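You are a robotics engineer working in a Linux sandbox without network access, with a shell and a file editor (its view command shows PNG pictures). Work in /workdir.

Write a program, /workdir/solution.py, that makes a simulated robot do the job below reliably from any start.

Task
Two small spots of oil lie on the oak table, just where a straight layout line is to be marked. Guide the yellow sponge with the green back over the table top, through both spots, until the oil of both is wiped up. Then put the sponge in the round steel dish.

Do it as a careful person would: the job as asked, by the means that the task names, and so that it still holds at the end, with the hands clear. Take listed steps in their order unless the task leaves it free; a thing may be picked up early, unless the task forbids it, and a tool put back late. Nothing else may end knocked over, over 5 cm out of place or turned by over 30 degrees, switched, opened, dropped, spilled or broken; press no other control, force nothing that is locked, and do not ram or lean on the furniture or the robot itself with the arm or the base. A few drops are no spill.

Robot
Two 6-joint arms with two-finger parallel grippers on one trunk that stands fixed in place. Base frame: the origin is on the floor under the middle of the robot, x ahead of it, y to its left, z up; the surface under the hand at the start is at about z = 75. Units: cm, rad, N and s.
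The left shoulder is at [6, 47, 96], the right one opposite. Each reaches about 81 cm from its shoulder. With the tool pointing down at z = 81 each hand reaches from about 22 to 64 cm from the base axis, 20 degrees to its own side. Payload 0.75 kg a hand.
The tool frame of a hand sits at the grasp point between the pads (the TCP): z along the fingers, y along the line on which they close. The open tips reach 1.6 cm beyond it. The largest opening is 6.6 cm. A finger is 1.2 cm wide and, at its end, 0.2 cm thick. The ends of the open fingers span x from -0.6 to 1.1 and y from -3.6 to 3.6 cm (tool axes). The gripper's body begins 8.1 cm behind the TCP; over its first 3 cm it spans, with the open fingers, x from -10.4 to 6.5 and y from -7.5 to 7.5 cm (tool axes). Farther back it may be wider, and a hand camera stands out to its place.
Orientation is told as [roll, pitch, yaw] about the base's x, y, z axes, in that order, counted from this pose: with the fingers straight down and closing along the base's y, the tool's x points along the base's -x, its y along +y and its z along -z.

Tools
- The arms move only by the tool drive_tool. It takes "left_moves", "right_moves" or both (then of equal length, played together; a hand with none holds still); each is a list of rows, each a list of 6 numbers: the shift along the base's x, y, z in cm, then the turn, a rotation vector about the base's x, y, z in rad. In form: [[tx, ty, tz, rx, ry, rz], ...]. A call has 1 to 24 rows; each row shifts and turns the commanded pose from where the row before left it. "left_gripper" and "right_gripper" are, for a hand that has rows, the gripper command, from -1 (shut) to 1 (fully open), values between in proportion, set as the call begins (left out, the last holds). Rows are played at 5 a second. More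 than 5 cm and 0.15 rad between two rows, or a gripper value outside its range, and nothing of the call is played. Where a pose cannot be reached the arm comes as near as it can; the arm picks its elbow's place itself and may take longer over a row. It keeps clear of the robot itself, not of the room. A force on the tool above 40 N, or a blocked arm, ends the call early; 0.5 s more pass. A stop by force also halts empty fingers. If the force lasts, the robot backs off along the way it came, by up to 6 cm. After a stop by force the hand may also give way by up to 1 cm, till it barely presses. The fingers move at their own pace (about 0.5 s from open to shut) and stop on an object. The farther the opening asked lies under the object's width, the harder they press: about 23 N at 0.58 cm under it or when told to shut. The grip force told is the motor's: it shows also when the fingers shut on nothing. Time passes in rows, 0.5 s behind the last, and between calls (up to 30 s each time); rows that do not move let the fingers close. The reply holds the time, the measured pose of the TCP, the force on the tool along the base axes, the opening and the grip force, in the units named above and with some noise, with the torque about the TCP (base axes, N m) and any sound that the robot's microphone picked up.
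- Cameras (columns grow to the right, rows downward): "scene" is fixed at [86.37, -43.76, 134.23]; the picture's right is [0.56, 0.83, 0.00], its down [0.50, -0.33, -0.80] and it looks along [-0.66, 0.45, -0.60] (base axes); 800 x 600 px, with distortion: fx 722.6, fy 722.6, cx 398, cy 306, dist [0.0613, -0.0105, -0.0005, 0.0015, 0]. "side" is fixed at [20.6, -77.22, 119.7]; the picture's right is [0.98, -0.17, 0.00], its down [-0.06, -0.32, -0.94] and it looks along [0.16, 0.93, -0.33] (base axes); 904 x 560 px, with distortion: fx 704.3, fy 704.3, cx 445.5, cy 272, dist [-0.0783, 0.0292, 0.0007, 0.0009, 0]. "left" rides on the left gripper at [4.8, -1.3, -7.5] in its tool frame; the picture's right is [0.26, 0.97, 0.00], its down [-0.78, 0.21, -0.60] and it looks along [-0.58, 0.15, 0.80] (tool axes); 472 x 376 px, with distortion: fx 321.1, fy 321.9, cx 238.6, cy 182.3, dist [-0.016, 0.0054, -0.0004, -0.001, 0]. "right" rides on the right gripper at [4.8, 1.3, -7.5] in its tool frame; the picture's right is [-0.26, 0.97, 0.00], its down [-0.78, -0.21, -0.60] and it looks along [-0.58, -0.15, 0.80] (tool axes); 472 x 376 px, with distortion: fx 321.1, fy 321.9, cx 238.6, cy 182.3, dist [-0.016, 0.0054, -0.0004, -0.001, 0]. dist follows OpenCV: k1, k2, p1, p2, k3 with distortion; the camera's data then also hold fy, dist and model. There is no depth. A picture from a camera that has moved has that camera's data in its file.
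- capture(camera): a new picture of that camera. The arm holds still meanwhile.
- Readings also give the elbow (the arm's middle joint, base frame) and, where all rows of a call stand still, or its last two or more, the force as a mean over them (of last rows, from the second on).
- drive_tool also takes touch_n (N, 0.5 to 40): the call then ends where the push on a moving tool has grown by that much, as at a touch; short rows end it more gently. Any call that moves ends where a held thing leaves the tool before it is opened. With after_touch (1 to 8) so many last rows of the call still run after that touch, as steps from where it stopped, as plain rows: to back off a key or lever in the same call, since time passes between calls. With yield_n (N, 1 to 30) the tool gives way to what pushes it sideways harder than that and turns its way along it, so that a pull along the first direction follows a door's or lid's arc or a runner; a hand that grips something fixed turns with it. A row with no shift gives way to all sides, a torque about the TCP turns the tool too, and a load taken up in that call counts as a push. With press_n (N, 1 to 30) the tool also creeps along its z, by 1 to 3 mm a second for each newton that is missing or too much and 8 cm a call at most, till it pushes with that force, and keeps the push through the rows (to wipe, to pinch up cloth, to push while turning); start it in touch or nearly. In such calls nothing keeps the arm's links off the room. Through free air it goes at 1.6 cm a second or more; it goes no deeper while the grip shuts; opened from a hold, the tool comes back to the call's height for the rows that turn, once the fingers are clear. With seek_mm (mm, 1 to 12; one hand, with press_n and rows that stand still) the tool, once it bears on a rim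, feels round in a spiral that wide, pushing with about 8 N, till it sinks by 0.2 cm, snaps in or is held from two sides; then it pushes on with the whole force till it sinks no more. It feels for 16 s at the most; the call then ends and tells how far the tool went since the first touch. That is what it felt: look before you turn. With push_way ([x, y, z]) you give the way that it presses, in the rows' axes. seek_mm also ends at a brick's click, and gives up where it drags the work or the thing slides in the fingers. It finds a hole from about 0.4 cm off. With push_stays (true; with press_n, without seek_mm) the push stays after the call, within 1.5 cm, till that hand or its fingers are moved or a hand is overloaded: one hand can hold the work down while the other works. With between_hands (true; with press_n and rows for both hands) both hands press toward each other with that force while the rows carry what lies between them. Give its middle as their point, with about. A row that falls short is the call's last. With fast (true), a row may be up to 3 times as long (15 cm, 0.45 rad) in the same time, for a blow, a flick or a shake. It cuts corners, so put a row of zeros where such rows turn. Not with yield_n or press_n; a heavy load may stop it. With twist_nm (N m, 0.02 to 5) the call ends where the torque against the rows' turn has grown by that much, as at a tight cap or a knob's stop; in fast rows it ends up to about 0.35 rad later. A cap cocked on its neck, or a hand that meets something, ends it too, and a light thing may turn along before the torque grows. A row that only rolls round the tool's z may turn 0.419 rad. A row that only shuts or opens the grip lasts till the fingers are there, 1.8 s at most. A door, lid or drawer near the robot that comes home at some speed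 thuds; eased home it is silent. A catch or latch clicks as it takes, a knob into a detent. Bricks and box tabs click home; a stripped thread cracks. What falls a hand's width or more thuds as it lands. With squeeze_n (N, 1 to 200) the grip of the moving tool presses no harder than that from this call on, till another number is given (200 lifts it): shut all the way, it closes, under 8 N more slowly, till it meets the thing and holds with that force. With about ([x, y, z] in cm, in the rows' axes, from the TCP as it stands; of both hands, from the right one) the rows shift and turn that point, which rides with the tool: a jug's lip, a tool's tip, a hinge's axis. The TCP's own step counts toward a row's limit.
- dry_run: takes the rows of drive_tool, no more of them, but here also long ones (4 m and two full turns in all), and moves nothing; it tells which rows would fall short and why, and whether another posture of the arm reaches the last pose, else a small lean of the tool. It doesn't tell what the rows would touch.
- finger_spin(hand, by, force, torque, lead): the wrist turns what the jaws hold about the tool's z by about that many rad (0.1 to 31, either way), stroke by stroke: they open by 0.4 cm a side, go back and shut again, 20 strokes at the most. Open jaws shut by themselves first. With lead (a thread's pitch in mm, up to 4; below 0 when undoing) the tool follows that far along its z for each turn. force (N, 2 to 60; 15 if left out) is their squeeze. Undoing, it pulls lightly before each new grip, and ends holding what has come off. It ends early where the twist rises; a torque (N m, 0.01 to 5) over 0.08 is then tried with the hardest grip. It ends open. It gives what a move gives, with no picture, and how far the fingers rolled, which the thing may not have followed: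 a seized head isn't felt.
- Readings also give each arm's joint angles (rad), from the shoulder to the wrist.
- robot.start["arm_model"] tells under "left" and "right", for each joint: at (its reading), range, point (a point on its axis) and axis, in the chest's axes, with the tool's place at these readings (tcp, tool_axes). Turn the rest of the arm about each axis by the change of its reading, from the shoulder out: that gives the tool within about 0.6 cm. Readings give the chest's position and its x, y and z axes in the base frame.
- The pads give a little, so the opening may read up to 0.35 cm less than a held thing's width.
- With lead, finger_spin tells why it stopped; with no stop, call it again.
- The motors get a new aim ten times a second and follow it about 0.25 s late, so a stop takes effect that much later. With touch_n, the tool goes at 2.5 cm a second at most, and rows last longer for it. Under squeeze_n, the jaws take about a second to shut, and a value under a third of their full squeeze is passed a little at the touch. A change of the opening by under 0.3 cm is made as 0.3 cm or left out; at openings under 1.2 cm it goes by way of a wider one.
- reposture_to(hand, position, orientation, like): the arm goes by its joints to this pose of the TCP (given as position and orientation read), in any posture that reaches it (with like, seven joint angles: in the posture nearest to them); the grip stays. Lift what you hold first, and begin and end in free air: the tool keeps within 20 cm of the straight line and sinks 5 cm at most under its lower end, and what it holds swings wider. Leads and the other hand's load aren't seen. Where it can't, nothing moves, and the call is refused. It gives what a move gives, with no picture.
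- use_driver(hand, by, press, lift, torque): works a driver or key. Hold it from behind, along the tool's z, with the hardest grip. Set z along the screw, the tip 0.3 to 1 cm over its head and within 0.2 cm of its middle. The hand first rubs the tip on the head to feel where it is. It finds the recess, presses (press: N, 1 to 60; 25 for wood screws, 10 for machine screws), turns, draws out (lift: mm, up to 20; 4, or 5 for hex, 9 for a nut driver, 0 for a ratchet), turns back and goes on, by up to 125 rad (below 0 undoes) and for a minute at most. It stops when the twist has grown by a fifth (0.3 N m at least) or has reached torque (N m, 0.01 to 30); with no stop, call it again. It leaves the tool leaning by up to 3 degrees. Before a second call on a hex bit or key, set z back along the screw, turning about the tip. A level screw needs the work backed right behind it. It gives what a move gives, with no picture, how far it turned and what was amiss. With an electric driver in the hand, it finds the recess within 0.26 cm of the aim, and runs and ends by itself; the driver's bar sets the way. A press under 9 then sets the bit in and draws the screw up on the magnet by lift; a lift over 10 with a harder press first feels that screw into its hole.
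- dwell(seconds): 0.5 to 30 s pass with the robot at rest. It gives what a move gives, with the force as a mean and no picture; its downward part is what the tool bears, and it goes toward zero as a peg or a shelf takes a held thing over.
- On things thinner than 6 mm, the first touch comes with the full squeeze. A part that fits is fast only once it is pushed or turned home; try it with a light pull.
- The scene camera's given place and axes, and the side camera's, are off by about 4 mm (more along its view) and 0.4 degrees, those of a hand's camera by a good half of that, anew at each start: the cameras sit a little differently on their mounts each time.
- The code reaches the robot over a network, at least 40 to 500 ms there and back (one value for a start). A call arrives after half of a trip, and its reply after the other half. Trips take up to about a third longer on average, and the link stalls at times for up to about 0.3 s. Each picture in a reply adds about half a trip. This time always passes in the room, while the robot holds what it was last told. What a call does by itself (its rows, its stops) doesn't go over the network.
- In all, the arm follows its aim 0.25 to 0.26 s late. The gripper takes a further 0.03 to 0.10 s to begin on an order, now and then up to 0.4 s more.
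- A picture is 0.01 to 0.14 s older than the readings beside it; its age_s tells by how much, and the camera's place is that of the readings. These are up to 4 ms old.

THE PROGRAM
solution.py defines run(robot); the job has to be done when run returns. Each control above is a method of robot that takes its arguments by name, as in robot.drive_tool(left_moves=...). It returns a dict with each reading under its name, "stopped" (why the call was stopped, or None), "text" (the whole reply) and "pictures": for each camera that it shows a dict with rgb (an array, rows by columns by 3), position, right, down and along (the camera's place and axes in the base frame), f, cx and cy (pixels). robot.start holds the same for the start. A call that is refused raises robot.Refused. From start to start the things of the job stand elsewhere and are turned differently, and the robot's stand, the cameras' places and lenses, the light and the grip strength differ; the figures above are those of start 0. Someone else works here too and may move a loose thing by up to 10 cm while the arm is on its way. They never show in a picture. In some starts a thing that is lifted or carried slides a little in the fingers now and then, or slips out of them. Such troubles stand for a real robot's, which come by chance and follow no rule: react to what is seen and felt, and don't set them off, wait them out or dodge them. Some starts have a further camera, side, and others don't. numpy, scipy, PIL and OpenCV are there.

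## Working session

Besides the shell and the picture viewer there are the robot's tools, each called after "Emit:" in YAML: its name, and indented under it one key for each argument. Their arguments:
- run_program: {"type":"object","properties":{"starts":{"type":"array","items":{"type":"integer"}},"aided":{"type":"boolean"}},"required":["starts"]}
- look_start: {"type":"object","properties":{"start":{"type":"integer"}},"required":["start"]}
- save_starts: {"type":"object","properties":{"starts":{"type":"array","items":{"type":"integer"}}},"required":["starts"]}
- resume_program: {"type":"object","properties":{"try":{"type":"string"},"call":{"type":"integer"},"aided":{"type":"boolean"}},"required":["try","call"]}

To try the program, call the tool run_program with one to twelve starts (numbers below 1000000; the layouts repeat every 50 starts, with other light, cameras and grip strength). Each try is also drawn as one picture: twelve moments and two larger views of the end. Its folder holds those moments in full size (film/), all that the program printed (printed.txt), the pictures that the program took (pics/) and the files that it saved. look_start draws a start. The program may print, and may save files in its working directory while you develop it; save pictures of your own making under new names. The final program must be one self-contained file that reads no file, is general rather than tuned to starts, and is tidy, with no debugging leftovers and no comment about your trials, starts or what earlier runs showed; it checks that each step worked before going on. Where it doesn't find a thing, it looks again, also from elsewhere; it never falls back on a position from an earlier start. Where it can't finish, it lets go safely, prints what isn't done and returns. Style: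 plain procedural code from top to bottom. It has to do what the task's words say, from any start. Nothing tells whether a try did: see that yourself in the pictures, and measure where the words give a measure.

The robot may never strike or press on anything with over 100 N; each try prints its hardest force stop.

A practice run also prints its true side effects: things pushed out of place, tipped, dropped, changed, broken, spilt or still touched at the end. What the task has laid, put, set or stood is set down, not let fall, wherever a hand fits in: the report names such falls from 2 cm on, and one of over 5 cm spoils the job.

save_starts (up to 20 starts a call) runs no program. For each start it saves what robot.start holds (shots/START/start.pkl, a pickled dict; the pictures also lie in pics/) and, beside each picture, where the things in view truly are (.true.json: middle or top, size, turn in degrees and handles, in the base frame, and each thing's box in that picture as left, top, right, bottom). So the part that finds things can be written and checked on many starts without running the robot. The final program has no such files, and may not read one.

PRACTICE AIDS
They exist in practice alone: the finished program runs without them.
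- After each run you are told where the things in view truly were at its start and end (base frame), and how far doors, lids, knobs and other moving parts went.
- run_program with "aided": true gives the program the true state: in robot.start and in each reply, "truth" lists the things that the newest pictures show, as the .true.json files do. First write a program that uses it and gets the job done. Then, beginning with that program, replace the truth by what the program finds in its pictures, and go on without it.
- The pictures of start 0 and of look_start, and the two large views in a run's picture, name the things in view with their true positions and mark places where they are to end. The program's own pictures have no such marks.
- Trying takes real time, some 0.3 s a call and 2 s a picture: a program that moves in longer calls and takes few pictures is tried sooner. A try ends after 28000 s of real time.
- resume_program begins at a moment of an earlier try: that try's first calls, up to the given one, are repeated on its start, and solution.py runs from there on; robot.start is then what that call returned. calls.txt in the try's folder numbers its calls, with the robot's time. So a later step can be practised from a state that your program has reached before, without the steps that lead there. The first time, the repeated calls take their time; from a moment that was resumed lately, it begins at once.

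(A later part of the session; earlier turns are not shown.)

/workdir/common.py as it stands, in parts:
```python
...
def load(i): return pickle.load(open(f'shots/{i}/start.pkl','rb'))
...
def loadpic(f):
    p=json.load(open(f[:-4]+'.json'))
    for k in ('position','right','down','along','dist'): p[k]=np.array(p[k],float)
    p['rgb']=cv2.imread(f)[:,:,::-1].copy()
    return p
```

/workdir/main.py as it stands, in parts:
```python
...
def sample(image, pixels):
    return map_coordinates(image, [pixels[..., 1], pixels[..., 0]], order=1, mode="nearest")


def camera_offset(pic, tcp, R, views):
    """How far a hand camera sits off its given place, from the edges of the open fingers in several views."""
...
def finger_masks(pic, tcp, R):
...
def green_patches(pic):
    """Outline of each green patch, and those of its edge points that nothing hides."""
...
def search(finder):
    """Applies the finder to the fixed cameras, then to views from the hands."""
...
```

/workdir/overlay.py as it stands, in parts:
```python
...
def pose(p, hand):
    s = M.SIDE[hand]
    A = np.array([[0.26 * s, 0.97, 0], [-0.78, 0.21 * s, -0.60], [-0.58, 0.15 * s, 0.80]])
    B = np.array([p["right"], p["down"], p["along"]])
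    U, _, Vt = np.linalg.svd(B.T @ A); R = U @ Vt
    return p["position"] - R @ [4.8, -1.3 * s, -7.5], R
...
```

View /workdir/runs/041_start2034/film.png

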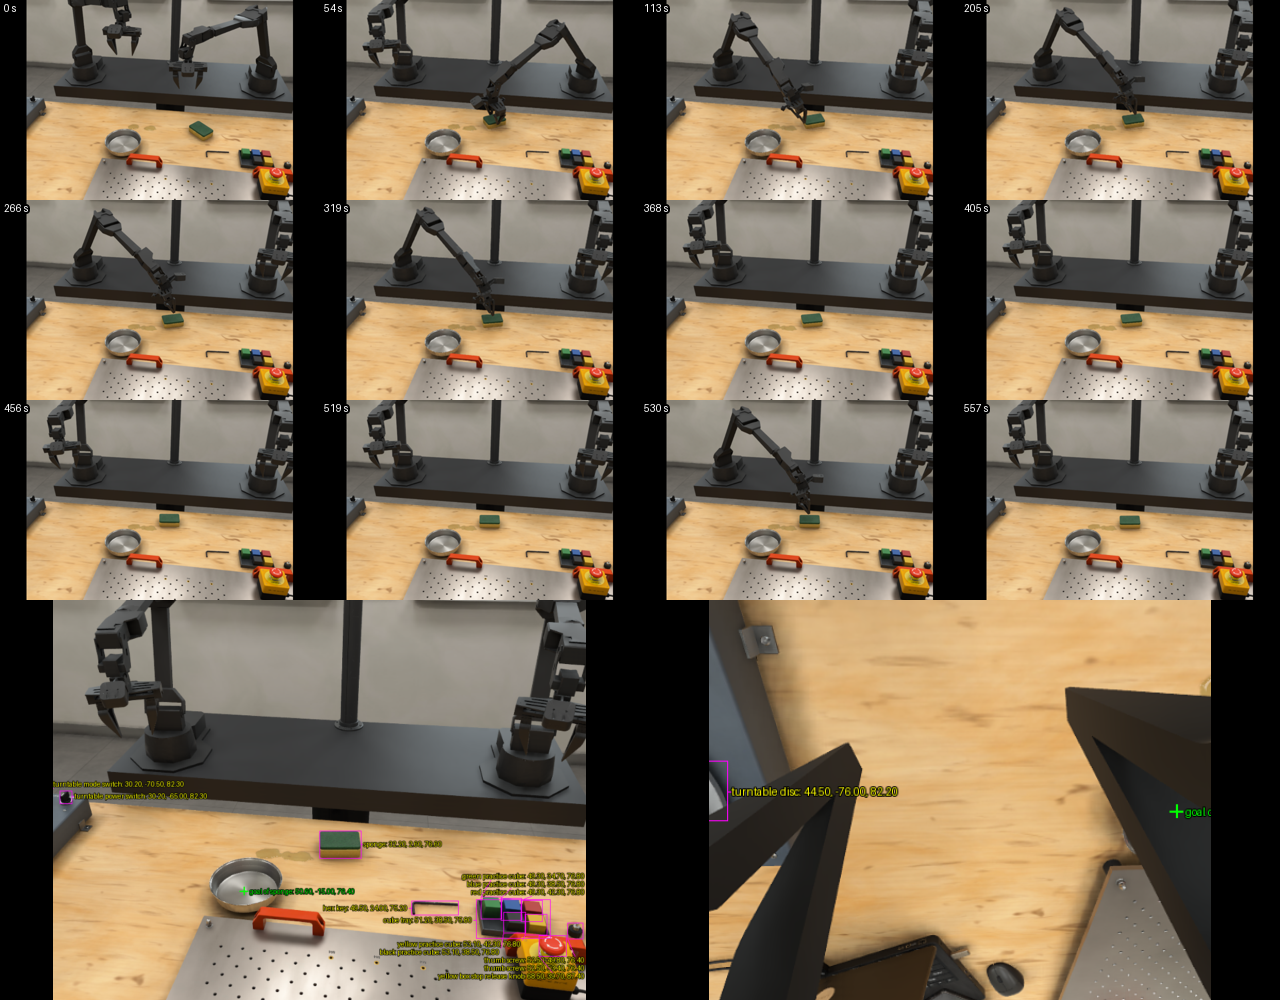

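```bash
cd /workdir && cat overlay.py; cat t_sight.py; ls runs/041_start2034/pics | grep right.png | head -20 | tr '\n' ' '; sed -n 50,70p runs/041_start2034/calls.txt | cut -c1-150
```

```text
"""overlay.py run hand n1 n2 ... : modelled fingers and fitted sponge over hand pictures"""
import sys, glob, numpy as np, cv2
from common import loadpic
import main as M
np.set_printoptions(precision=2, suppress=True, linewidth=200)
def pose(p, hand):
    s = M.SIDE[hand]
    A = np.array([[0.26 * s, 0.97, 0], [-0.78, 0.21 * s, -0.60], [-0.58, 0.15 * s, 0.80]])
    B = np.array([p["right"], p["down"], p["along"]])
    U, _, Vt = np.linalg.svd(B.T @ A); R = U @ Vt
    return p["position"] - R @ [4.8, -1.3 * s, -7.5], R
def tiles(run, hand, names, k=1.6):
    p0 = loadpic(f"runs/{run}/pics/000_{hand}.png"); mount = M.camera_offset(p0, *pose(p0, hand), [loadpic(f)["rgb"] for f in sorted(glob.glob(f"runs/{run}/pics/*_{hand}.png"))[:4]]); print(run, "mount", mount)
    out = []
    for n in names:
        p = loadpic(f"runs/{run}/pics/{n}_{hand}.png"); tcp, R = pose(p, hand)
        p["position"] = p["position"] + R @ mount; p["fingers"] = M.finger_masks(p, tcp, R)
        M.picture = lambda c: p; M.measured = lambda h: (tcp, R)
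        al = np.cross(R[:, 1], M.UP)
        q, m = M.sight_sponge(hand, np.r_[tcp[:2], 78.2, np.arctan2(al[1], al[0]), 0, 0])
        im = cv2.resize((255 * (p["rgb"][..., ::-1] / 255.) ** 0.6).astype(np.uint8), None, fx=k, fy=k, interpolation=cv2.INTER_CUBIC)
        finger = np.array([[1.11, 4.0, 0.2], [0.8, 3.5, 1.6], [0.8, 3.3, 1.6], [-0.19, 3.3, 1.6], [-0.53, 3.37, 0.2]])
        for f in (finger, finger * [1, -1, 1]):
            cv2.polylines(im, [np.round(((M.project(p, tcp + f @ R.T) + .5) * k - .5) * 8).astype(np.int32)], False, (0, 0, 255), 1, cv2.LINE_AA, 3)
        if m < 1:
            cv2.polylines(im, [np.round(((M.project(p, M.sponge_corners(q, 0) - [0, 0, .1]) + .5) * k - .5) * 8).astype(np.int32)], True, (255, 255, 0), 1, cv2.LINE_AA, 3)
        cv2.putText(im, f"{run} {n}", (3, 14), 0, 0.5, (0, 0, 255), 1)
        out.append(im[:int(300 * k), int(60 * k):int(420 * k)])
    return out
if __name__ == "__main__":
    rows = []
    for spec in sys.argv[1:]:
        run, hand, *names = spec.split(",")
        rows.append(np.hstack(tiles(run, hand, names)))
    cv2.imwrite("view/m.png", np.vstack(rows))
import sys, glob, numpy as np
from common import loadpic
import main as M
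np.set_printoptions(precision=2, suppress=True, linewidth=200)
run, hand, n = sys.argv[1], sys.argv[2], int(sys.argv[3])
files = sorted(glob.glob(f"runs/{run}/pics/*_{hand}.png"))
s = M.SIDE[hand]
A = np.array([[0.26 * s, 0.97, 0], [-0.78, 0.21 * s, -0.60], [-0.58, 0.15 * s, 0.80]])
def pose(p):
    B = np.array([p["right"], p["down"], p["along"]])
    U, _, Vt = np.linalg.svd(B.T @ A); R = U @ Vt
    return p["position"] - R @ [4.8, -1.3 * s, -7.5], R
p0 = loadpic(files[0]); mount = M.camera_offset(p0, *pose(p0), [loadpic(f)['rgb'] for f in files[:4]])
q = None
for f in files[1:n + 1]:
    p = loadpic(f); tcp, R = pose(p)
    p["position"] = p["position"] + R @ mount; p["fingers"] = M.finger_masks(p, tcp, R)
    M.picture = lambda c: p; M.measured = lambda h: (tcp, R)
    al = np.cross(R[:, 1], M.UP)
    q, m = M.sight_sponge(hand, np.r_[tcp[:2], 78.2, np.arctan2(al[1], al[0]), 0, 0] if q is None else q)
    print(f[-13:-4], q[:3], np.degrees(q[3:]).round(1), "%.2f" % m, *M.fingertips(hand, q))
000_right.png 005_right.png 058_right.png 061_right.png 063_right.png 065_right.png 068_right.png 070_right.png 073_right.png 083_right.png 085_right.png 093_right.png 096_right.png 098_right.png 100_right.png 102_right.png 105_right.png 107_right.png 110_right.png 118_right.png 50 85.9 s capture
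51 86.7 s capture
52 87.5 s capture
53 90.0 s drive_tool
54 90.5 s capture
55 93.3 s drive_tool
56 93.8 s capture
57 96.1 s drive_tool
58 96.6 s capture
59 98.7 s drive_tool
60 99.2 s capture
61 101.7 s drive_tool
62 103.7 s drive_tool
63 105.7 s drive_tool
64 107.5 s drive_tool
65 109.3 s drive_tool
66 111.1 s drive_tool
67 112.7 s drive_tool
68 113.2 s capture
69 115.9 s drive_tool
70 116.4 s capture
```

```bash
cd /workdir && python overlay.py 041_start2034,right,065,068,070 041_start2034,right,100,102,105
```

```text
041_start2034 mount [-0.04  0.09 -0.28]
041_start2034 mount [-0.04  0.09 -0.28]
```

View /workdir/view/m.png

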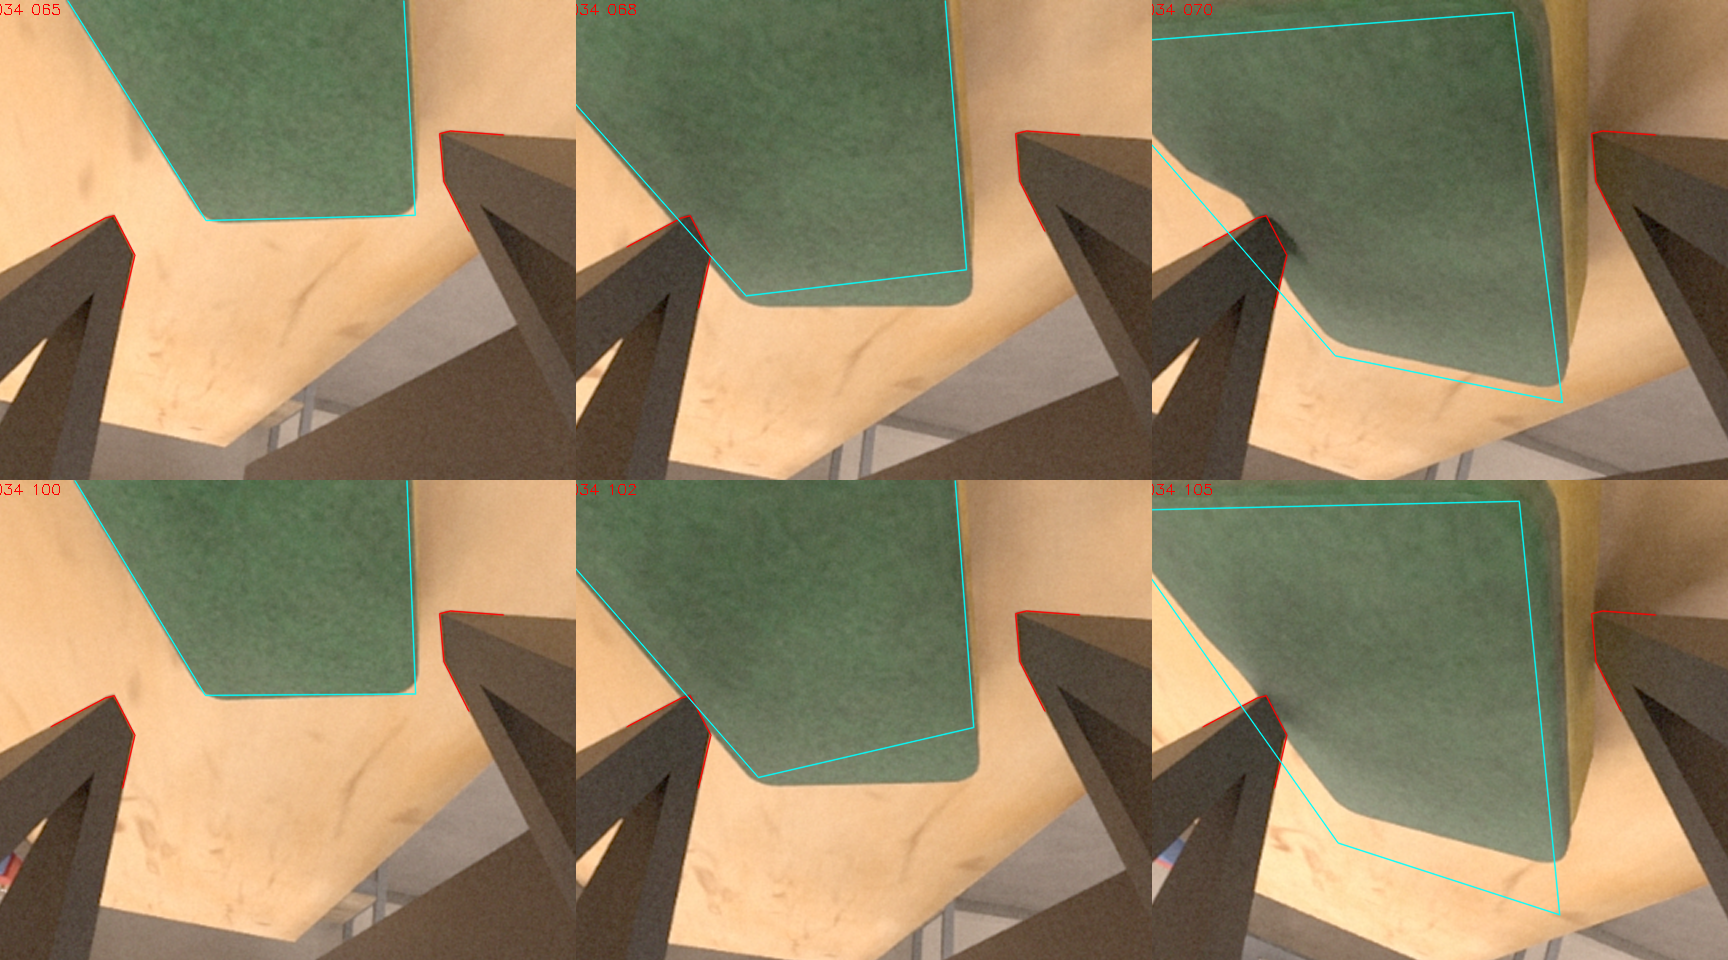

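```bash
cd /workdir && cat > t_mask.py <<'EOF'
import sys, glob, numpy as np, cv2
from common import loadpic
import main as M
from overlay import pose
out = []
for spec in sys.argv[1:]:
    run, hand, n = spec.split(",")
    p = loadpic(f"runs/{run}/pics/{n}_{hand}.png"); tcp, R = pose(p, hand); p["fingers"] = M.finger_masks(p, tcp, R)
    r, g, b = cv2.split(cv2.GaussianBlur(p["rgb"].astype(np.float32), (0, 0), 0.8))
    im = (255 * (p["rgb"][..., ::-1] / 255.) ** 0.6).astype(np.uint8).copy()
    for o, e in M.green_patches(p):
        for x, y in o.astype(int): im[y, x] = (255, 0, 255)
        for x, y in np.round(e).astype(int): im[y, x] = (0, 255, 255)
    ratio = cv2.applyColorMap(np.clip((np.log((g + 1) / (r + 1)) + 0.4) / 0.8 * 255, 0, 255).astype(np.uint8), cv2.COLORMAP_TURBO)
    cv2.putText(im, spec, (3, 14), 0, 0.5, (0, 0, 255), 1)
    out.append(np.vstack([im, ratio]))
cv2.imwrite("view/m.png", np.hstack(out))
EOF
python t_mask.py 041_start2034,right,065 041_start2034,right,068 041_start2034,right,102 041_start2034,right,105
python - <<'EOF'
import cv2, numpy as np
im = cv2.GaussianBlur(cv2.imread("/workdir/runs/041_start2034/pics/102_right.png")[..., ::-1].astype(np.float32), (0, 0), 1.5)
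for name, (x, y) in dict(mid=(220, 60), near=(250, 170), nearer=(260, 184), wood=(250, 220), fingerL=(100, 200), fingerR=(370, 130)).items():
    print(name, im[y, x].round(), (im[y, x, 1] / im[y, x, 0]).round(2), (im[y, x, 1] / im[y, x, 2]).round(2))
EOF
```

```text
mid [45. 59. 36.] 1.32 1.63
near [69. 81. 55.] 1.18 1.47
nearer [79. 89. 62.] 1.12 1.43
wood [235. 160.  95.] 0.68 1.68
fingerL [30. 23. 16.] 0.77 1.41
fingerR [38. 29. 22.] 0.77 1.35
```

View /workdir/view/m.png

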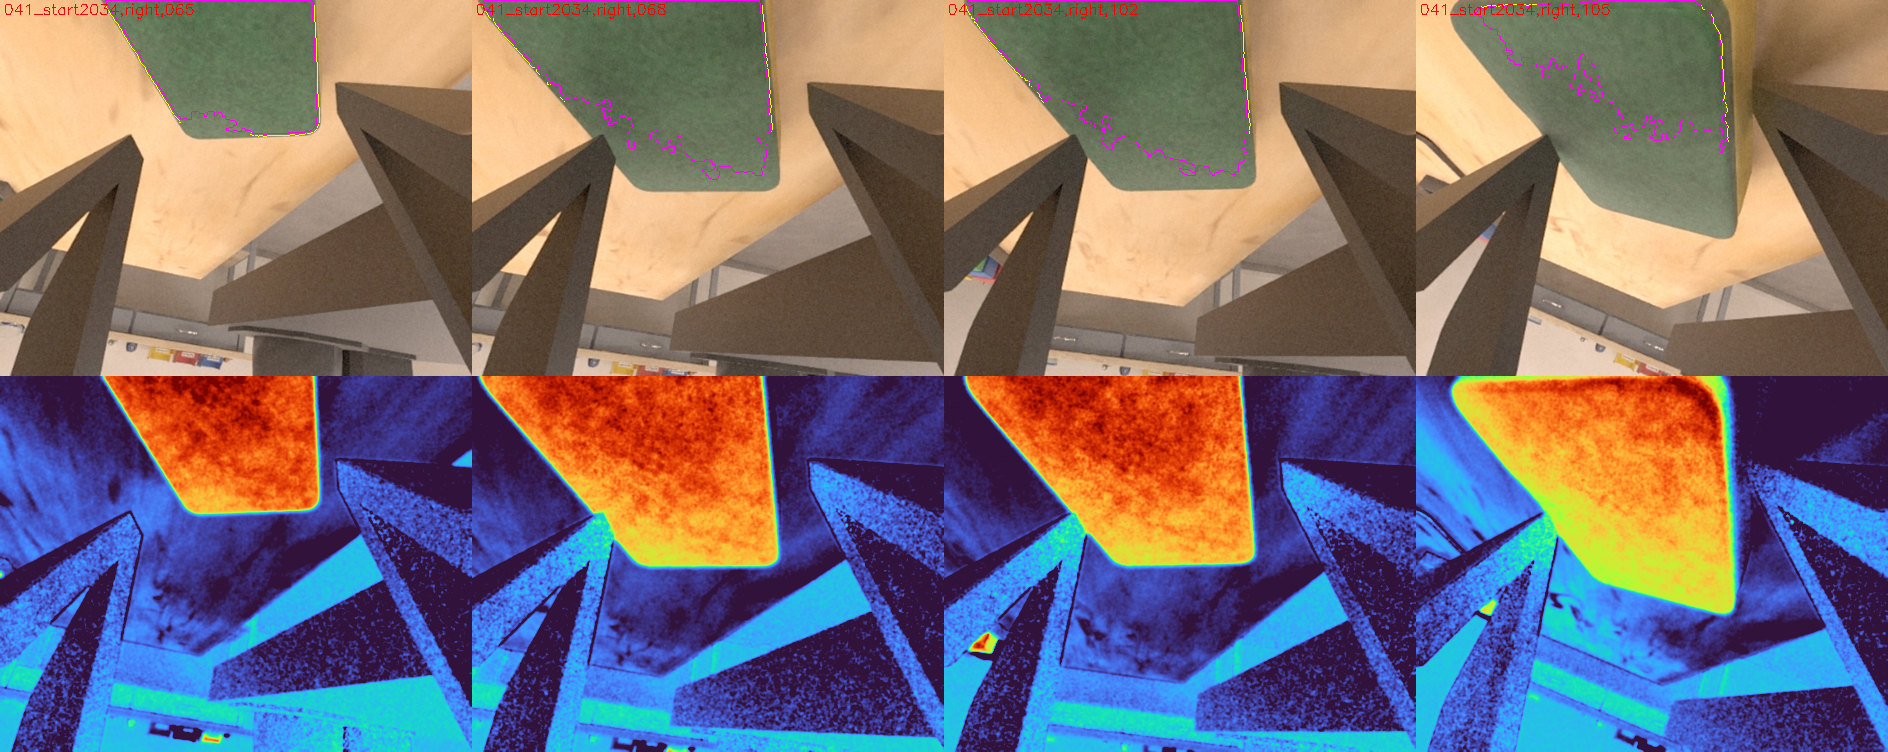

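```bash
cd /workdir && cat > t_cast.py <<'EOF'
import sys, glob, numpy as np, cv2
from common import loadpic
from multiprocessing import Pool
def cast(f):
    im = cv2.GaussianBlur(cv2.imread(f)[..., ::-1].astype(np.float32), (0, 0), 0.8)
    r, g, b = cv2.split(im + 1)
    wood = (r > 1.3 * b) & (r > g) & (r > 110) & (r < 250)
    green = (g > 1.15 * r + 2) & (g > 1.08 * b + 1)
    return (np.median((g / r)[wood]) if wood.sum() > 500 else np.nan, np.median((g / b)[wood]) if wood.sum() > 500 else np.nan, wood.mean(),
            np.median((g / r)[green]) if green.sum() > 3000 else np.nan, np.median((g / b)[green]) if green.sum() > 3000 else np.nan)
def one(job):
    run, cam = job
    fs = sorted(glob.glob(f"{run}/pics/*_{cam}.png"))[:40]
    if len(fs) < 6: return None
    a = np.array([cast(f) for f in fs])
    return run[5:], cam, np.nanmedian(a[:, 0]), np.nanmin(a[:, 0]), np.nanmax(a[:, 0]), np.nanmedian(a[:, 1]), a[:, 2].min(), np.nanmedian(a[:, 3]), np.nanmedian(a[:, 4])
if __name__ == "__main__":
    import warnings; warnings.simplefilter("ignore")
    runs = [r for r in sorted(glob.glob("runs/0*")) if int(r[5:8]) >= 26]
    with Pool(8) as P: res = [x for x in P.map(one, [(r, c) for r in runs for c in ("left", "right", "scene")]) if x]
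    for kind in (("left", "right"), ("scene",)):
        rs = sorted([x for x in res if x[1] in kind], key=lambda x: x[2])
        print(kind, len(rs), "wood g/r pct", np.percentile([x[2] for x in rs], [0, 5, 25, 50, 75, 95, 100]).round(2), "g/b", np.percentile([x[5] for x in rs], [0, 5, 50, 95, 100]).round(2))
        for x in rs[:6] + rs[-4:]: print("  ", x[0], x[1], "wood g/r %.2f (%.2f..%.2f) g/b %.2f share>=%.2f sponge g/r %.2f g/b %.2f" % x[2:])
EOF
nproc; python t_cast.py 2>/dev/null
```

```text
2
('left', 'right') 172 wood g/r pct [0.69 0.75 0.78 0.79 0.81 0.83 0.88] g/b [1.36 1.41 1.5  1.6  1.64]
   041_start2034 right wood g/r 0.69 (0.68..0.81) g/b 1.62 share>=0.17 sponge g/r 1.30 g/b 1.61
   034_start1001 left wood g/r 0.71 (0.70..0.73) g/b 1.55 share>=0.34 sponge g/r 1.47 g/b 1.56
   029_start402056 left wood g/r 0.73 (0.73..0.76) g/b 1.61 share>=0.16 sponge g/r 1.42 g/b 1.54
   028_start26 right wood g/r 0.75 (0.73..0.85) g/b 1.53 share>=0.10 sponge g/r 1.43 g/b 1.45
   027_start22 left wood g/r 0.75 (0.74..0.76) g/b 1.50 share>=0.23 sponge g/r 1.56 g/b 1.50
   033_start9 right wood g/r 0.75 (0.74..0.86) g/b 1.57 share>=0.11 sponge g/r 1.43 g/b 1.51
   034_start1053 left wood g/r 0.84 (0.83..0.85) g/b 1.40 share>=0.23 sponge g/r 1.73 g/b 1.40
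   041_start53196 left wood g/r 0.84 (0.84..0.85) g/b 1.48 share>=0.34 sponge g/r 1.86 g/b 1.48
   034_start1053 right wood g/r 0.85 (0.36..0.86) g/b 1.40 share>=0.05 sponge g/r 1.65 g/b 1.34
   028_start28 right wood g/r 0.88 (0.35..0.89) g/b 1.36 share>=0.07 sponge g/r 1.72 g/b 1.30
('scene',) 103 wood g/r pct [0.74 0.75 0.78 0.8  0.81 0.86 0.86] g/b [1.2  1.37 1.48 1.58 1.65]
   033_start8 scene wood g/r 0.74 (0.74..0.74) g/b 1.58 share>=0.10 sponge g/r 1.44 g/b 1.54
   027_start8 scene wood g/r 0.74 (0.74..0.74) g/b 1.58 share>=0.10 sponge g/r 1.44 g/b 1.54
   028_start26 scene wood g/r 0.74 (0.74..0.75) g/b 1.56 share>=0.24 sponge g/r 1.42 g/b 1.50
   040_start45 scene wood g/r 0.74 (0.74..0.75) g/b 1.53 share>=0.31 sponge g/r 1.30 g/b 1.39
   041_start55298 scene wood g/r 0.75 (0.75..0.75) g/b 1.53 share>=0.34 sponge g/r 1.50 g/b 1.53
   033_start14 scene wood g/r 0.75 (0.75..0.75) g/b 1.59 share>=0.42 sponge g/r 1.45 g/b 1.54
   035_start29 scene wood g/r 0.86 (0.86..0.86) g/b 1.40 share>=0.39 sponge g/r 1.83 g/b 1.44
   030_start29 scene wood g/r 0.86 (0.86..0.86) g/b 1.40 share>=0.39 sponge g/r 1.83 g/b 1.44
   032_start29 scene wood g/r 0.86 (0.86..0.86) g/b 1.40 share>=0.39 sponge g/r 1.85 g/b 1.45
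   031_start29 scene wood g/r 0.86 (0.86..0.86) g/b 1.40 share>=0.39 sponge g/r 1.85 g/b 1.44
```

```bash
cd /workdir && cat > t_cast2.py <<'EOF'
import sys, glob, pickle, numpy as np, cv2
from common import loadpic
import main as M
from overlay import pose
from multiprocessing import Pool
def wood_ratio(pic):
    red, green, blue = cv2.split(cv2.GaussianBlur(pic["rgb"].astype(np.float32), (0, 0), 0.8) + 1)
    wood = (red > 1.3 * blue) & (red > 110) & (red < 250) & (abs(green / red - 0.77) < 0.15)
    return np.median((green / red)[wood]) if wood.sum() > 500 else 0.79, wood.mean()
def masker(th):
    def green_mask(pic):
        red, green, blue = cv2.split(cv2.GaussianBlur(pic["rgb"].astype(np.float32), (0, 0), 0.8))
        mask = ((green > th * red + 2) & (green > 1.08 * blue + 1)).astype(np.uint8)
        for operation in (cv2.MORPH_CLOSE, cv2.MORPH_OPEN):
            mask = cv2.morphologyEx(mask, operation, np.ones((3, 3)))
        return mask
    return green_mask
def one(job):
    run, hand = job
    fs = sorted(glob.glob(f"{run}/pics/*_{hand}.png"))
    if len(fs) < 6: return []
    w, share = wood_ratio(loadpic(fs[0])); wmed = np.median([wood_ratio(loadpic(f))[0] for f in fs[1:8]])
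    p0 = loadpic(fs[0]); mount = M.camera_offset(p0, *pose(p0, hand), [loadpic(f)["rgb"] for f in fs[:4]])
    out = []
    for f in fs[1:45]:
        p = loadpic(f); tcp, R = pose(p, hand)
        if tcp[2] > 92: continue
        p["position"] = p["position"] + R @ mount; p["fingers"] = M.finger_masks(p, tcp, R)
        row = []
        for th in (1.15, 1.45 * w, 1.4 * w, 1.35 * w):
            M.green_mask = masker(th); ps = M.green_patches(p)
            if not ps: row.append((0, 0)); continue
            o, e = max(ps, key=lambda x: len(x[1]))
            open_ = (M.sample(p["fingers"].max(0), o) == 0) & np.all((o > 4) & (o < np.array([472, 376]) - 5), axis=1)
            row.append((len(e), open_.sum() - len(e)))
        out.append((f, w, wmed, share, row))
    return out
if __name__ == "__main__":
    runs = [r for r in sorted(glob.glob("runs/0*")) if int(r[5:8]) >= 26]
    with Pool(2) as P: res = sum(P.map(one, [(r, c) for r in runs for c in ("left", "right")]), [])
    pickle.dump(res, open("cast.pkl", "wb"))
    a = np.array([r[4] for r in res]); print(a.shape)
    print("start vs later ratio diff", np.percentile([r[1] - r[2] for r in res], [0, 1, 50, 99, 100]).round(3), "share min", min(r[3] for r in res))
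    for k in range(4):
        print(k, "good mean %.1f" % a[:, k, 0].mean(), "bad mean %.1f" % a[:, k, 1].mean(), "bad>40:", (a[:, k, 1] > 40).sum(), "bad>100:", (a[:, k, 1] > 100).sum())
EOF
time python t_cast2.py
```

```text
(2910, 4, 2)
start vs later ratio diff [-0.02 -0.01  0.    0.09  0.09] share min 0.11139221961774251
0 good mean 444.7 bad mean 51.5 bad>40: 791 bad>100: 457
1 good mean 452.9 bad mean 38.7 bad>40: 753 bad>100: 357
2 good mean 460.2 bad mean 25.1 bad>40: 582 bad>100: 199
3 good mean 461.4 bad mean 22.0 bad>40: 597 bad>100: 199
real	0m47.266s
user	1m26.326s
sys	0m3.830s
```

```bash
cd /workdir && cat > t_cast3.py <<'EOF'
import pickle, sys, numpy as np, cv2
from common import loadpic
import main as M
from overlay import pose
from t_cast2 import masker, wood_ratio
res = pickle.load(open("cast.pkl", "rb"))
print({(r[0].split("/")[1], r[0][-9:-4], round(float(r[1]), 2), round(float(r[2]), 2)) for r in res if abs(r[1] - r[2]) > 0.025})
seen, pick = set(), []
for r in sorted(res, key=lambda r: -r[4][2][1]):
    if r[0].split("/")[1] not in seen and abs(r[1] - r[2]) < 0.025: seen.add(r[0].split("/")[1]); pick.append(r)
tiles = []
for f, w, wm, share, row in pick[:24:2]:
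    hand = "left" if "left" in f else "right"
    p = loadpic(f); p["fingers"] = M.finger_masks(p, *pose(p, hand))
    im = (255 * (p["rgb"][..., ::-1] / 255.) ** 0.6).astype(np.uint8).copy()
    for th, c in ((1.15, (255, 0, 255)), (1.4 * w, (0, 255, 255)), (1.32 * w, (255, 255, 0))):
        cv2.drawContours(im, cv2.findContours(masker(th)(p), cv2.RETR_EXTERNAL, cv2.CHAIN_APPROX_NONE)[0], -1, c, 1)
    cv2.putText(im, f[5:].replace("/pics", "") + " %.2f" % w, (3, 370), 0, 0.5, (0, 0, 255), 1); tiles.append(im)
cv2.imwrite("view/m.png", np.vstack([np.hstack(tiles[k:k + 4]) for k in (0, 4, 8)]))
EOF
python t_cast3.py
```

```text
{('028_start32', '_left', 0.81, 0.77), ('027_start8', '_left', 0.86, 0.77), ('029_start402056', '_left', 0.76, 0.73), ('033_start8', '_left', 0.86, 0.77), ('033_start9', 'right', 0.81, 0.75), ('041_start2034', 'right', 0.76, 0.69)}
```

View /workdir/view/m.png

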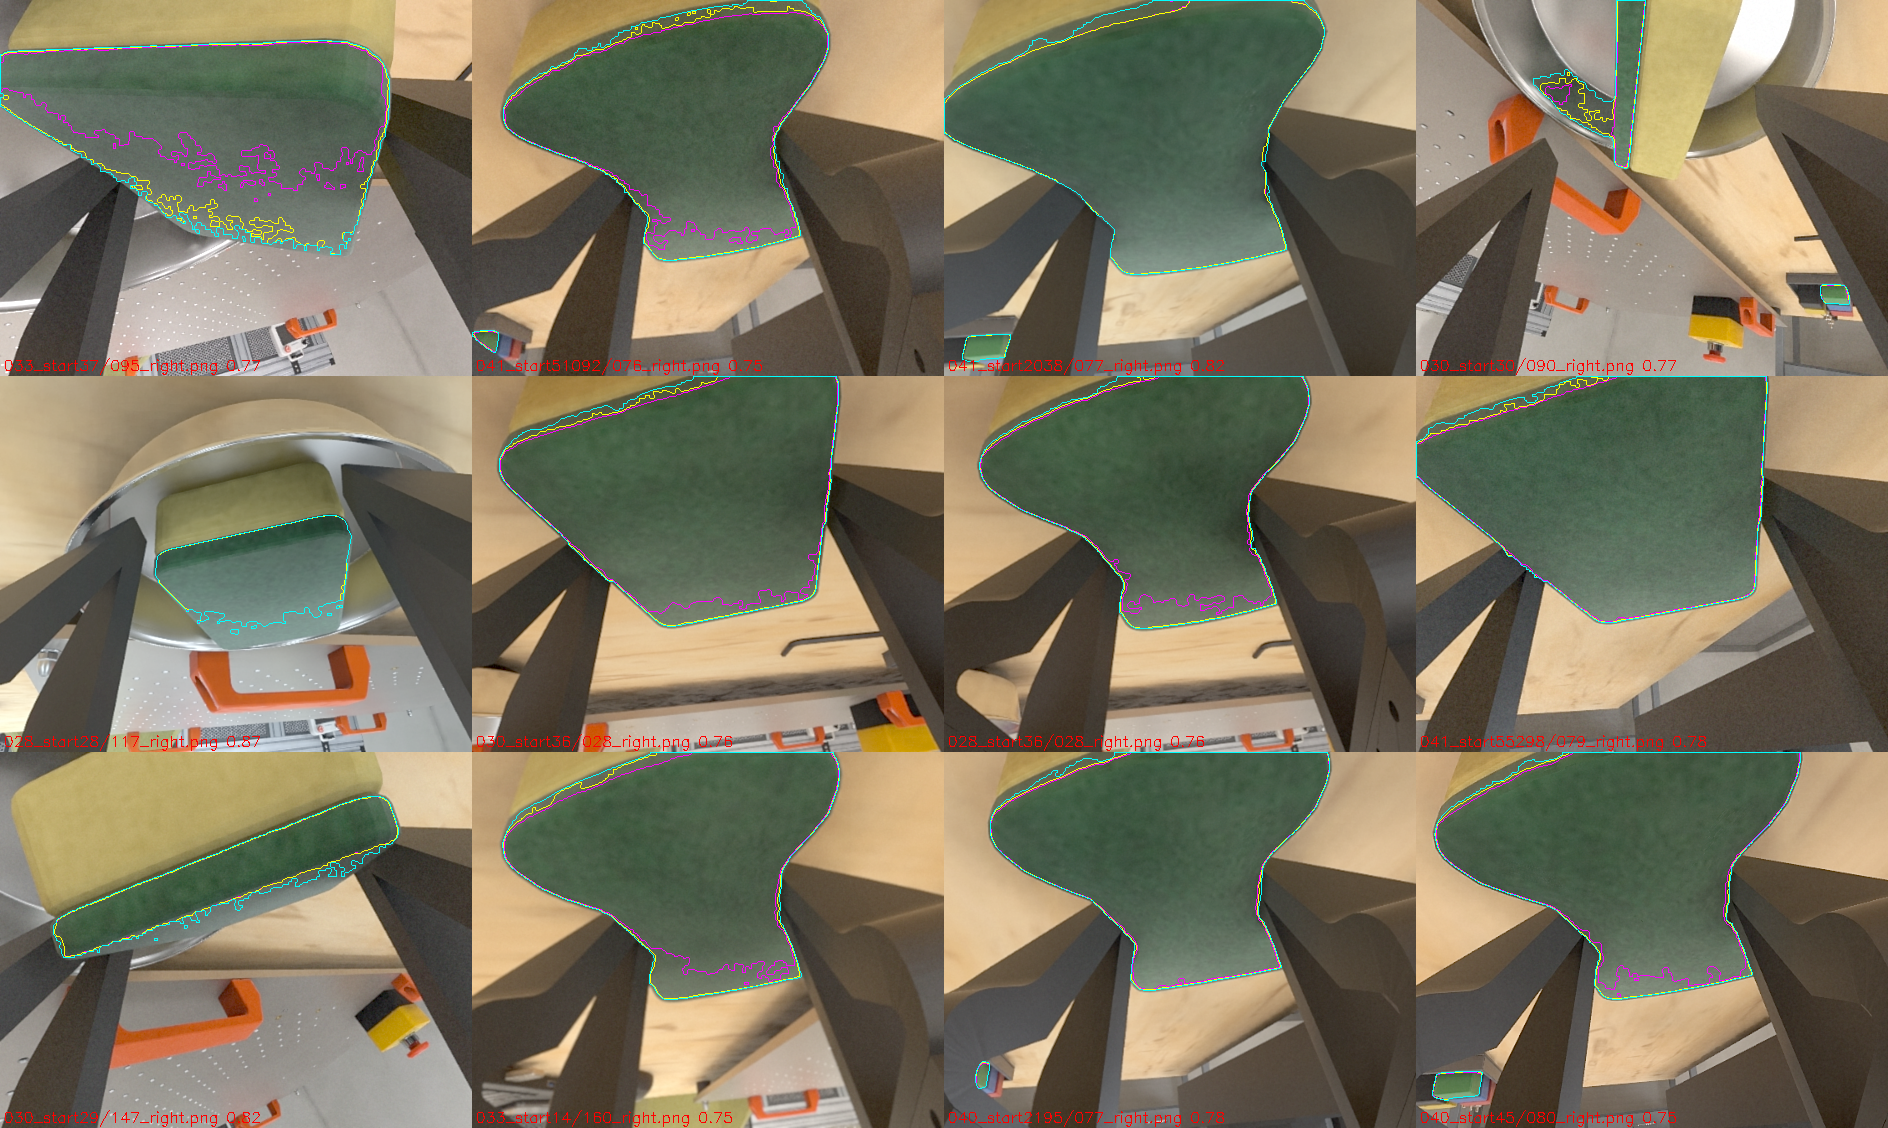

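```bash
cd /workdir && cat > t_cast4.py <<'EOF'
import glob, numpy as np, cv2
from multiprocessing import Pool
def ratios(f):
    red, green, blue = cv2.split(cv2.GaussianBlur(cv2.imread(f)[..., ::-1].astype(np.float32), (0, 0), 0.8) + 1)
    out = []
    for top, q in ((250, 50), (230, 50), (230, 30), (245, 25)):
        wood = (red > 1.4 * blue) & (red < 3 * blue) & (red > 90) & (red < top) & (abs(green / red - 0.77) < 0.15)
        out.append((np.percentile((green / red)[wood], q), np.percentile((green / blue)[wood], 50), wood.sum()) if wood.sum() > 500 else (np.nan, np.nan, wood.sum()))
    return out
def one(job):
    fs = sorted(glob.glob(f"{job[0]}/pics/*_{job[1]}.png"))[1:45]
    if len(fs) < 6: return None
    a = np.array([ratios(f) for f in fs]); med = np.nanmedian(a, 0)
    return fs, a, med
if __name__ == "__main__":
    runs = [r for r in sorted(glob.glob("runs/0*")) if int(r[5:8]) >= 33]
    with Pool(2) as P: res = [x for x in P.map(one, [(r, c) for r in runs for c in ("left", "right", "side")]) if x]
    d = np.concatenate([a / m - 1 for _, a, m in res]); fs = sum([f for f, _, _ in res], []); meds = np.array([m for _, _, m in res])
    for k in range(4):
        print(k, "median", np.median(meds[:, k, :2], 0).round(3), "g/r dev", np.nanpercentile(d[:, k, 0], [0, 0.3, 2, 98, 99.7, 100]).round(3), "g/b dev", np.nanpercentile(d[:, k, 1], [0, 0.3, 2, 98, 99.7, 100]).round(3), "nan", np.isnan(d[:, k, 0]).sum())
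    print([fs[i][5:] for i in np.argsort(-np.nan_to_num(d[:, 3, 0]))[:8]])
EOF
python t_cast4.py
```

```text
0 median [0.79  1.506] g/r dev [-0.087 -0.046 -0.034  0.059  0.094  0.16 ] g/b dev [-0.239 -0.143 -0.052  0.065  0.37   0.391] nan 0
1 median [0.79  1.511] g/r dev [-0.082 -0.044 -0.032  0.073  0.105  0.15 ] g/b dev [-0.228 -0.195 -0.075  0.065  0.362  0.387] nan 0
2 median [0.78  1.511] g/r dev [-0.136 -0.043 -0.034  0.03   0.087  0.128] g/b dev [-0.228 -0.195 -0.075  0.065  0.362  0.387] nan 0
3 median [0.778 1.507] g/r dev [-0.15  -0.044 -0.034  0.022  0.054  0.081] g/b dev [-0.24  -0.144 -0.052  0.065  0.37   0.391] nan 0
['035_start39/pics/084_right.png', '041_start51092/pics/117_right.png', '041_start51092/pics/130_right.png', '033_start39/pics/068_right.png', '033_start36/pics/106_right.png', '033_start36/pics/101_right.png', '034_start1429/pics/083_right.png', '034_start1214/pics/113_right.png']
```

```bash
cd /workdir && sed -n 52,112p runs/041_start2038/log.txt | cut -c1-190; python overlay.py 041_start2038,right,072,075,077; ls runs/041_start2038/pics | grep right.png | head -20 | tr '\n' ' '
```

```text
right y2.1 t0.40 s53
   r t 62.9 p [29.8  0.2 91.7] err [-0.1 -0.3 -0. ] F [-8.3, -13.2, 0.0] w 6.6 0.0
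mount right [-0.02, 0.15, 0.34]
   r t 65.8 p [31.1  2.8 84.7] err [-0.1 -0.5 -0. ] F [-8.5, -14.0, 3.0] w 6.6 0.0
mount right [-0.04, 0.17, 0.35]
   sight [32.2  4.6 77.7] [123.8  -1.4  -2.5] misfit 0.01 tips [-0.9 -1.8  6.1] [-0.7  4.7  4.9]
   r t 69.1 p [30.7  4.  81.5] err [-0.1 -0.4 -0. ] F [-6.3, -11.2, 3.8] w 6.6 0.1
   sight [32.1  4.8 77.7] [123.9  -1.3  -2.7] misfit 0.01 tips [ 0.3 -2.2  3. ] [0.3 4.2 1.4]
   r t 71.8 p [31.   4.3 79.4] err [-0.4 -0.4 -0.1] F [-7.9, -13.5, 5.0] w 6.6 0.0
   sight [32.   4.8 77.8] [123.9  -1.3  -2.5] misfit 0.01 tips [ 0.5 -2.6  0.9] [ 0.5  3.9 -0.7]
   r t 74.1 p [31.8  4.9 79.7] err [-0.3 -0.2 -0. ] F [-10.0, -15.1, 3.7] w 6.6 0.1
   sight [32.3  4.9 77.8] [123.   -1.6  -2.3] misfit 0.02 tips [ 0.6 -3.2  1.2] [ 0.5  3.2 -0.4]
   r t 77.4 p [32.6  5.2 78.2] err [-0.3 -0.2 -0.1] F [-12.0, -18.2, 3.0] w 6.6 0.1
   sight [32.7  4.9 77.7] [121.4  -1.4  -2.5] misfit 0.02 tips [ 0.7 -3.4 -1. ] [ 0.5  3.2 -1.1]
   r t 79.6 p [32.7  5.3 77.8] err [-0.3  0.2  0.3] F [1.6, 3.1, 5.2] w 6.6 0.1
   sight [32.7  5.  77.7] [120.4  -1.4  -2.9] misfit 0.02 tips [ 0.6 -3.5 -1.5] [ 0.5  3.1 -1.4]
   r t 81.6 p [32.7  4.7 76.6] err [-0.3 -0.2 -0.5] F [6.5, 9.3, 0.8] w 6.6 0.1
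   sight [32.6  4.9 77.7] [119.5  -1.2  -2.3] misfit 0.03 tips [ 0.2 -3.2 -2.8] [ 0.1  3.4 -2.7]
   r t 83.7 p [32.7  4.7 76.5] err [-0.3 -0.2 -0.6] F [4.9, 7.9, 0.7] w 3.85 8.1
oh9.4
GRASP True {'shift': [0.76, 1.02], 'ahead': 0.24, 'floor': 76.48, 'spare': 0.43, 'tilt': 0.4, 'overhang': 9.4}
grasp [0.8 1. ]
waiting [ 30.7 -31.5]
   rim [ 44.  -12.7] 107
find_dish [ 44.  -12.7]
   r t 86.4 p [32.4  4.2 78.4] err [-0.6 -0.7 -2.6] F [0.5, 1.8, -7.8] w 3.85 6.9
   r t 89.3 p [30.1  2.  79.2] err [-0.3 -0.5 -1.8] F [7.6, 12.4, -8.0] w 3.85 7.7
carry right [29.8  1.7] 1.12 True height 2.7
   r t 91.6 p [30.4  2.7 76.7] err [0.  0.2 0.7] F [2.5, 3.4, 7.8] w 3.85 7.7
   r t 99.5 p [ 30.6 -22.4  76.8] err [0.1 0.8 0.7] F [4.4, 11.8, -1.8] w 3.85 8.2
   r t 101.4 p [ 30.7 -20.6  76.8] err [0. 0. 0.] F [4.0, 6.5, 1.8] w 3.85 7.9
STOP(101s stopped in row 6 (right hand): the force w3.9)
WIPE False
   r t 104.0 p [ 30.3 -21.1  83.1] err [-0.4 -0.5 -0.9] F [-1.7, 0.3, -10.7] w 3.85 7.9
   r t 108.5 p [ 58.3 -31.6  83.8] err [-0.3  0.  -0.2] F [-15.9, -3.8, 1.4] w 3.85 7.8
carry right [ 58.  -32.5] 0.27 True height 7.3
   r t 111.4 p [ 58.8 -31.5  78. ] err [0.1 0.1 0.2] F [2.5, 1.6, 4.7] w 3.85 7.1
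   r t 113.2 p [ 58.7 -31.5  76.8] err [0.2 0.2 0.5] F [0.4, 0.1, 8.2] w 3.85 7.9
SET_DOWN True
HAND_OVER True
   r t 115.0 p [ 58.5 -30.6  76.8] err [0.  1.1 0.5] F [-5.2, 3.5, 10.8] w 6.45 0.1
   sight [ 58.6 -30.5  78.1] [14.9 -2.5 -0.7] misfit 0.03 tips [ 0.2 -3.3 -2.9] [ 0.1  3.3 -2.8]
   r t 117.3 p [ 57.  -31.8  76.8] err [-0.1  0.3 -1.1] F [15.4, 6.8, -5.7] w 6.55 0.0
   r t 119.0 p [ 55.3 -32.5  76.8] err [-0.5 -0.1 -1.7] F [15.7, 4.7, -7.3] w 6.55 0.0
   r t 120.8 p [ 54.  -32.9  77.4] err [-0.5 -0.1 -1.8] F [15.5, 4.8, -7.1] w 6.55 0.5
   r t 122.3 p [ 52.6 -33.3  77.5] err [-0.5 -0.1 -1.7] F [15.2, 4.9, -7.5] w 6.55 0.2
slide6.7
   sight [ 53.5 -32.9  78.7] [19.6 -3.   7.2] misfit 0.04 tips [-0.6 -3.4 -2.8] [-0.1  3.2 -2.9]
   r t 125.4 p [ 52.7 -33.4  77.6] err [-0.4 -0.1 -1.6] F [5.8, 3.0, -2.5] w 3.9 8.2
   r t 128.3 p [ 58.  -31.   77.5] err [-0.2 -0.2 -0.1] F [-15.0, -5.6, 4.0] w 3.9 7.5
   r t 130.1 p [ 58.  -31.   77.5] err [-0.2 -0.2 -0.1] F [-8.2, -3.6, 4.2] w 6.6 0.5
   sight [ 58.6 -30.7  78.1] [20.2 -2.5 -0.5] misfit 0.03 tips [-0.7 -3.4 -2.3] [-0.1  3.2 -2.2]
   r t 132.2 p [ 56.4 -31.5  77.1] err [-0.4 -0.3 -2. ] F [17.1, 4.5, -8.1] w 6.6 0.1
   r t 133.9 p [ 55.  -31.8  77.6] err [-0.5 -0.2 -1.9] F [16.0, 4.8, -6.6] w 6.6 0.0
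   r t 135.7 p [ 53.7 -32.3  77.7] err [-0.5 -0.3 -1.8] F [15.7, 5.4, -7.0] w 6.6 0.1
   r t 137.4 p [ 52.4 -32.7  77.5] err [-0.4 -0.3 -1.8] F [14.5, 4.5, -7.2] w 6.6 0.0
slide6.1
   sight [ 58.5 -30.4  78.1] [18.5 -2.1 -0.6] misfit 0.04 tips [-6.4 -3.5 -2.2] [-6.1  3.1 -2.1]
   r t 140.2 p [ 52.1 -32.7  81.8] err [-0.7 -0.3 -2. ] F [-0.6, -0.6, -9.5] w 6.6 0.0
   sight [ 58.5 -30.6  78.1] [18.3 -2.4 -0.5] misfit 0.02 tips [-6.7 -3.4  2.1] [-6.3  3.2  2.1]
LETGO True |
041_start2038 mount [-0.1   0.08  0.35]
000_right.png 005_right.png 055_right.png 058_right.png 060_right.png 062_right.png 065_right.png 067_right.png 070_right.png 072_right.png 074_right.png 077_right.png 094_right.png 100_right.png 105_right.png 111_right.png 114_right.png 121_right.png 123_right.png 125_right.png Traceback (most recent call last):
  File "/workdir/overlay.py", line 34, in <module>
    rows.append(np.hstack(tiles(run, hand, names)))
                          ~~~~~^^^^^^^^^^^^^^^^^^
  File "/workdir/overlay.py", line 16, in tiles
    p = loadpic(f"runs/{run}/pics/{n}_{hand}.png"); tcp, R = pose(p, hand)
  File "/workdir/common.py", line 31, in loadpic
    p=json.load(open(f[:-4]+'.json'))
                ~~~~^^^^^^^^^^^^^^^^
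FileNotFoundError: [Errno 2] No such file or directory: 'runs/041_start2038/pics/075_right.json'
```

```bash
cd /workdir && grep -H -o "'spare': 0\.[0-9]*, 'tilt': [0-9.]*" runs/0[2-4][0-9]*/log.txt; for r in $(grep -l "'spare': 0\.[0-8]" runs/0[2-4][0-9]*/log.txt); do d=$(dirname $r); echo $d; tail -1 $d/printed.txt | sed 's/STOP([0-9]*s stopped in row [0-9]* ([a-z]* hand): the held[^)]*)//g' | cut -c1-420; done
python - <<'EOF'
import glob, re, numpy as np
rows = []
for f in sorted(glob.glob("/workdir/runs/0[34][0-9]*/log.txt")):
    if f.split("/")[3][:3] in ("030", "031", "032", "033", "035"): continue
    L = open(f).read().split("\n"); tips = []
    for l in L:
        m = re.search(r"tips \[(.*?)\] \[(.*?)\]", l)
        if m: tips.append([float(m.group(1).split()[2]), float(m.group(2).split()[2])])
        if l.startswith("GRASP True"): rows.append((max(tips[-2]), min(tips[-1]), max(tips[-1])))
        if l.startswith("GRASP") or l.startswith("LETGO"): tips = []
a = np.array(rows); print(len(a))
for lo, hi in ((-1.55, -1.25), (-1.25, -1.05), (-1.05, -0.8), (-0.8, 1)):
    s = a[(a[:, 0] > lo) & (a[:, 0] <= hi)]; print(lo, hi, len(s), np.sort(s[:, 1]))
EOF
```

```text
runs/040_start2021/log.txt:'spare': 0.44, 'tilt': 0.4
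runs/041_start2038/log.txt:'spare': 0.43, 'tilt': 0.4
runs/041_start51092/log.txt:'spare': 0.72, 'tilt': 0.4
runs/027_start8
sponge [33.  16.8 78.2] left y-0.9 t0.00 s40  grasp [ 0.1 -0.4] o0.93 slide6.4 LETGO True | sponge [31.   9.1 78.2] right y1.8 t0.40 s55  grasp [-0.1  0.7] o0.92 o0.92 oil0 o0.92 o0.92 oil0 film0.011 o0.93 slide5.1  slide1.7 LETGO True | sponge [45.6 -6.  79.6]
runs/028_start36
sponge [30.4  9.4 78.2] right y0.3 t0.40 s56 grasp [ 0.2 -0.2] o0.91 o0.90 oil0 o0.90 o0.90 oil0 film0.010 o0.90 slide5.1 LETGO True | sponge [51.3 -6.7 79.6]
runs/040_start2021
sponge [37.6  7.1 78.2] right y1.4 t0.40 s55  oh9.2 grasp [-0.1  1. ] oh8.8 oil0 oh8.7 oil0 film0.016 oh8.8 slide5.2  slide2.1 LETGO True | sponge [50.8 -7.2 79.6] flat
runs/041_start2038
sponge [32.3 16.8 78.2] left y-0.6 t0.00 s40 oh4.7 grasp [1.2 0.6] slide6.4 LETGO True | sponge [31.3  3.7 78.2] right y2.1 t0.40 s53 oh9.4 grasp [0.8 1. ] STOP(101s stopped in row 6 (right hand): the force w3.9) WIPE False slide6.7 slide6.1 LETGO True | sponge [ 58.3 -32.2  78.2] right y0.3 t0.40 s47 oh5.2 grasp [0.6 1.4] oh4.0 oil58 oh4.0 oil54 film0.011 oh4.1 slide5.2 LETGO True | sponge [ 44.6 -12.2  79.6] flat
runs/041_start51092
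sponge [46.6 13.3 78.2] left y-2.1 t0.00 s53  oh4.3 grasp [-0.2 -0.3] slide6.3 LETGO True | sponge [31.1  4.3 78.2] right y2.1 t0.40 s53  oh3.6 grasp [-0.5  0.1] oh5.2 oil0 oh5.0 oil0 film0.014 oh5.2 slide5.0   slide2.5 SHAKE LETGO True | sponge [ 48.5 -12.   79.6] slide5.8 slide3.5 LETGO True | PUSHED sponge [49.3 -9.9 79.6] flat
61
-1.55 -1.25 15 [-2.8 -2.8 -2.2 -2.2 -2.1 -2.  -2.  -2.  -1.9 -1.9 -1.9 -1.8 -1.7 -1.7
 -1.6]
-1.25 -1.05 20 [-2.1 -2.  -2.  -1.9 -1.9 -1.9 -1.9 -1.9 -1.9 -1.9 -1.9 -1.8 -1.8 -1.8
 -1.8 -1.8 -1.8 -1.7 -1.7 -1.6]
-1.05 -0.8 25 [-2.5 -2.1 -2.  -2.  -1.9 -1.9 -1.8 -1.8 -1.8 -1.8 -1.8 -1.8 -1.8 -1.8
 -1.8 -1.7 -1.7 -1.7 -1.7 -1.7 -1.6 -1.6 -1.6 -1.6 -1.5]
-0.8 1 1 [-1.8]
```

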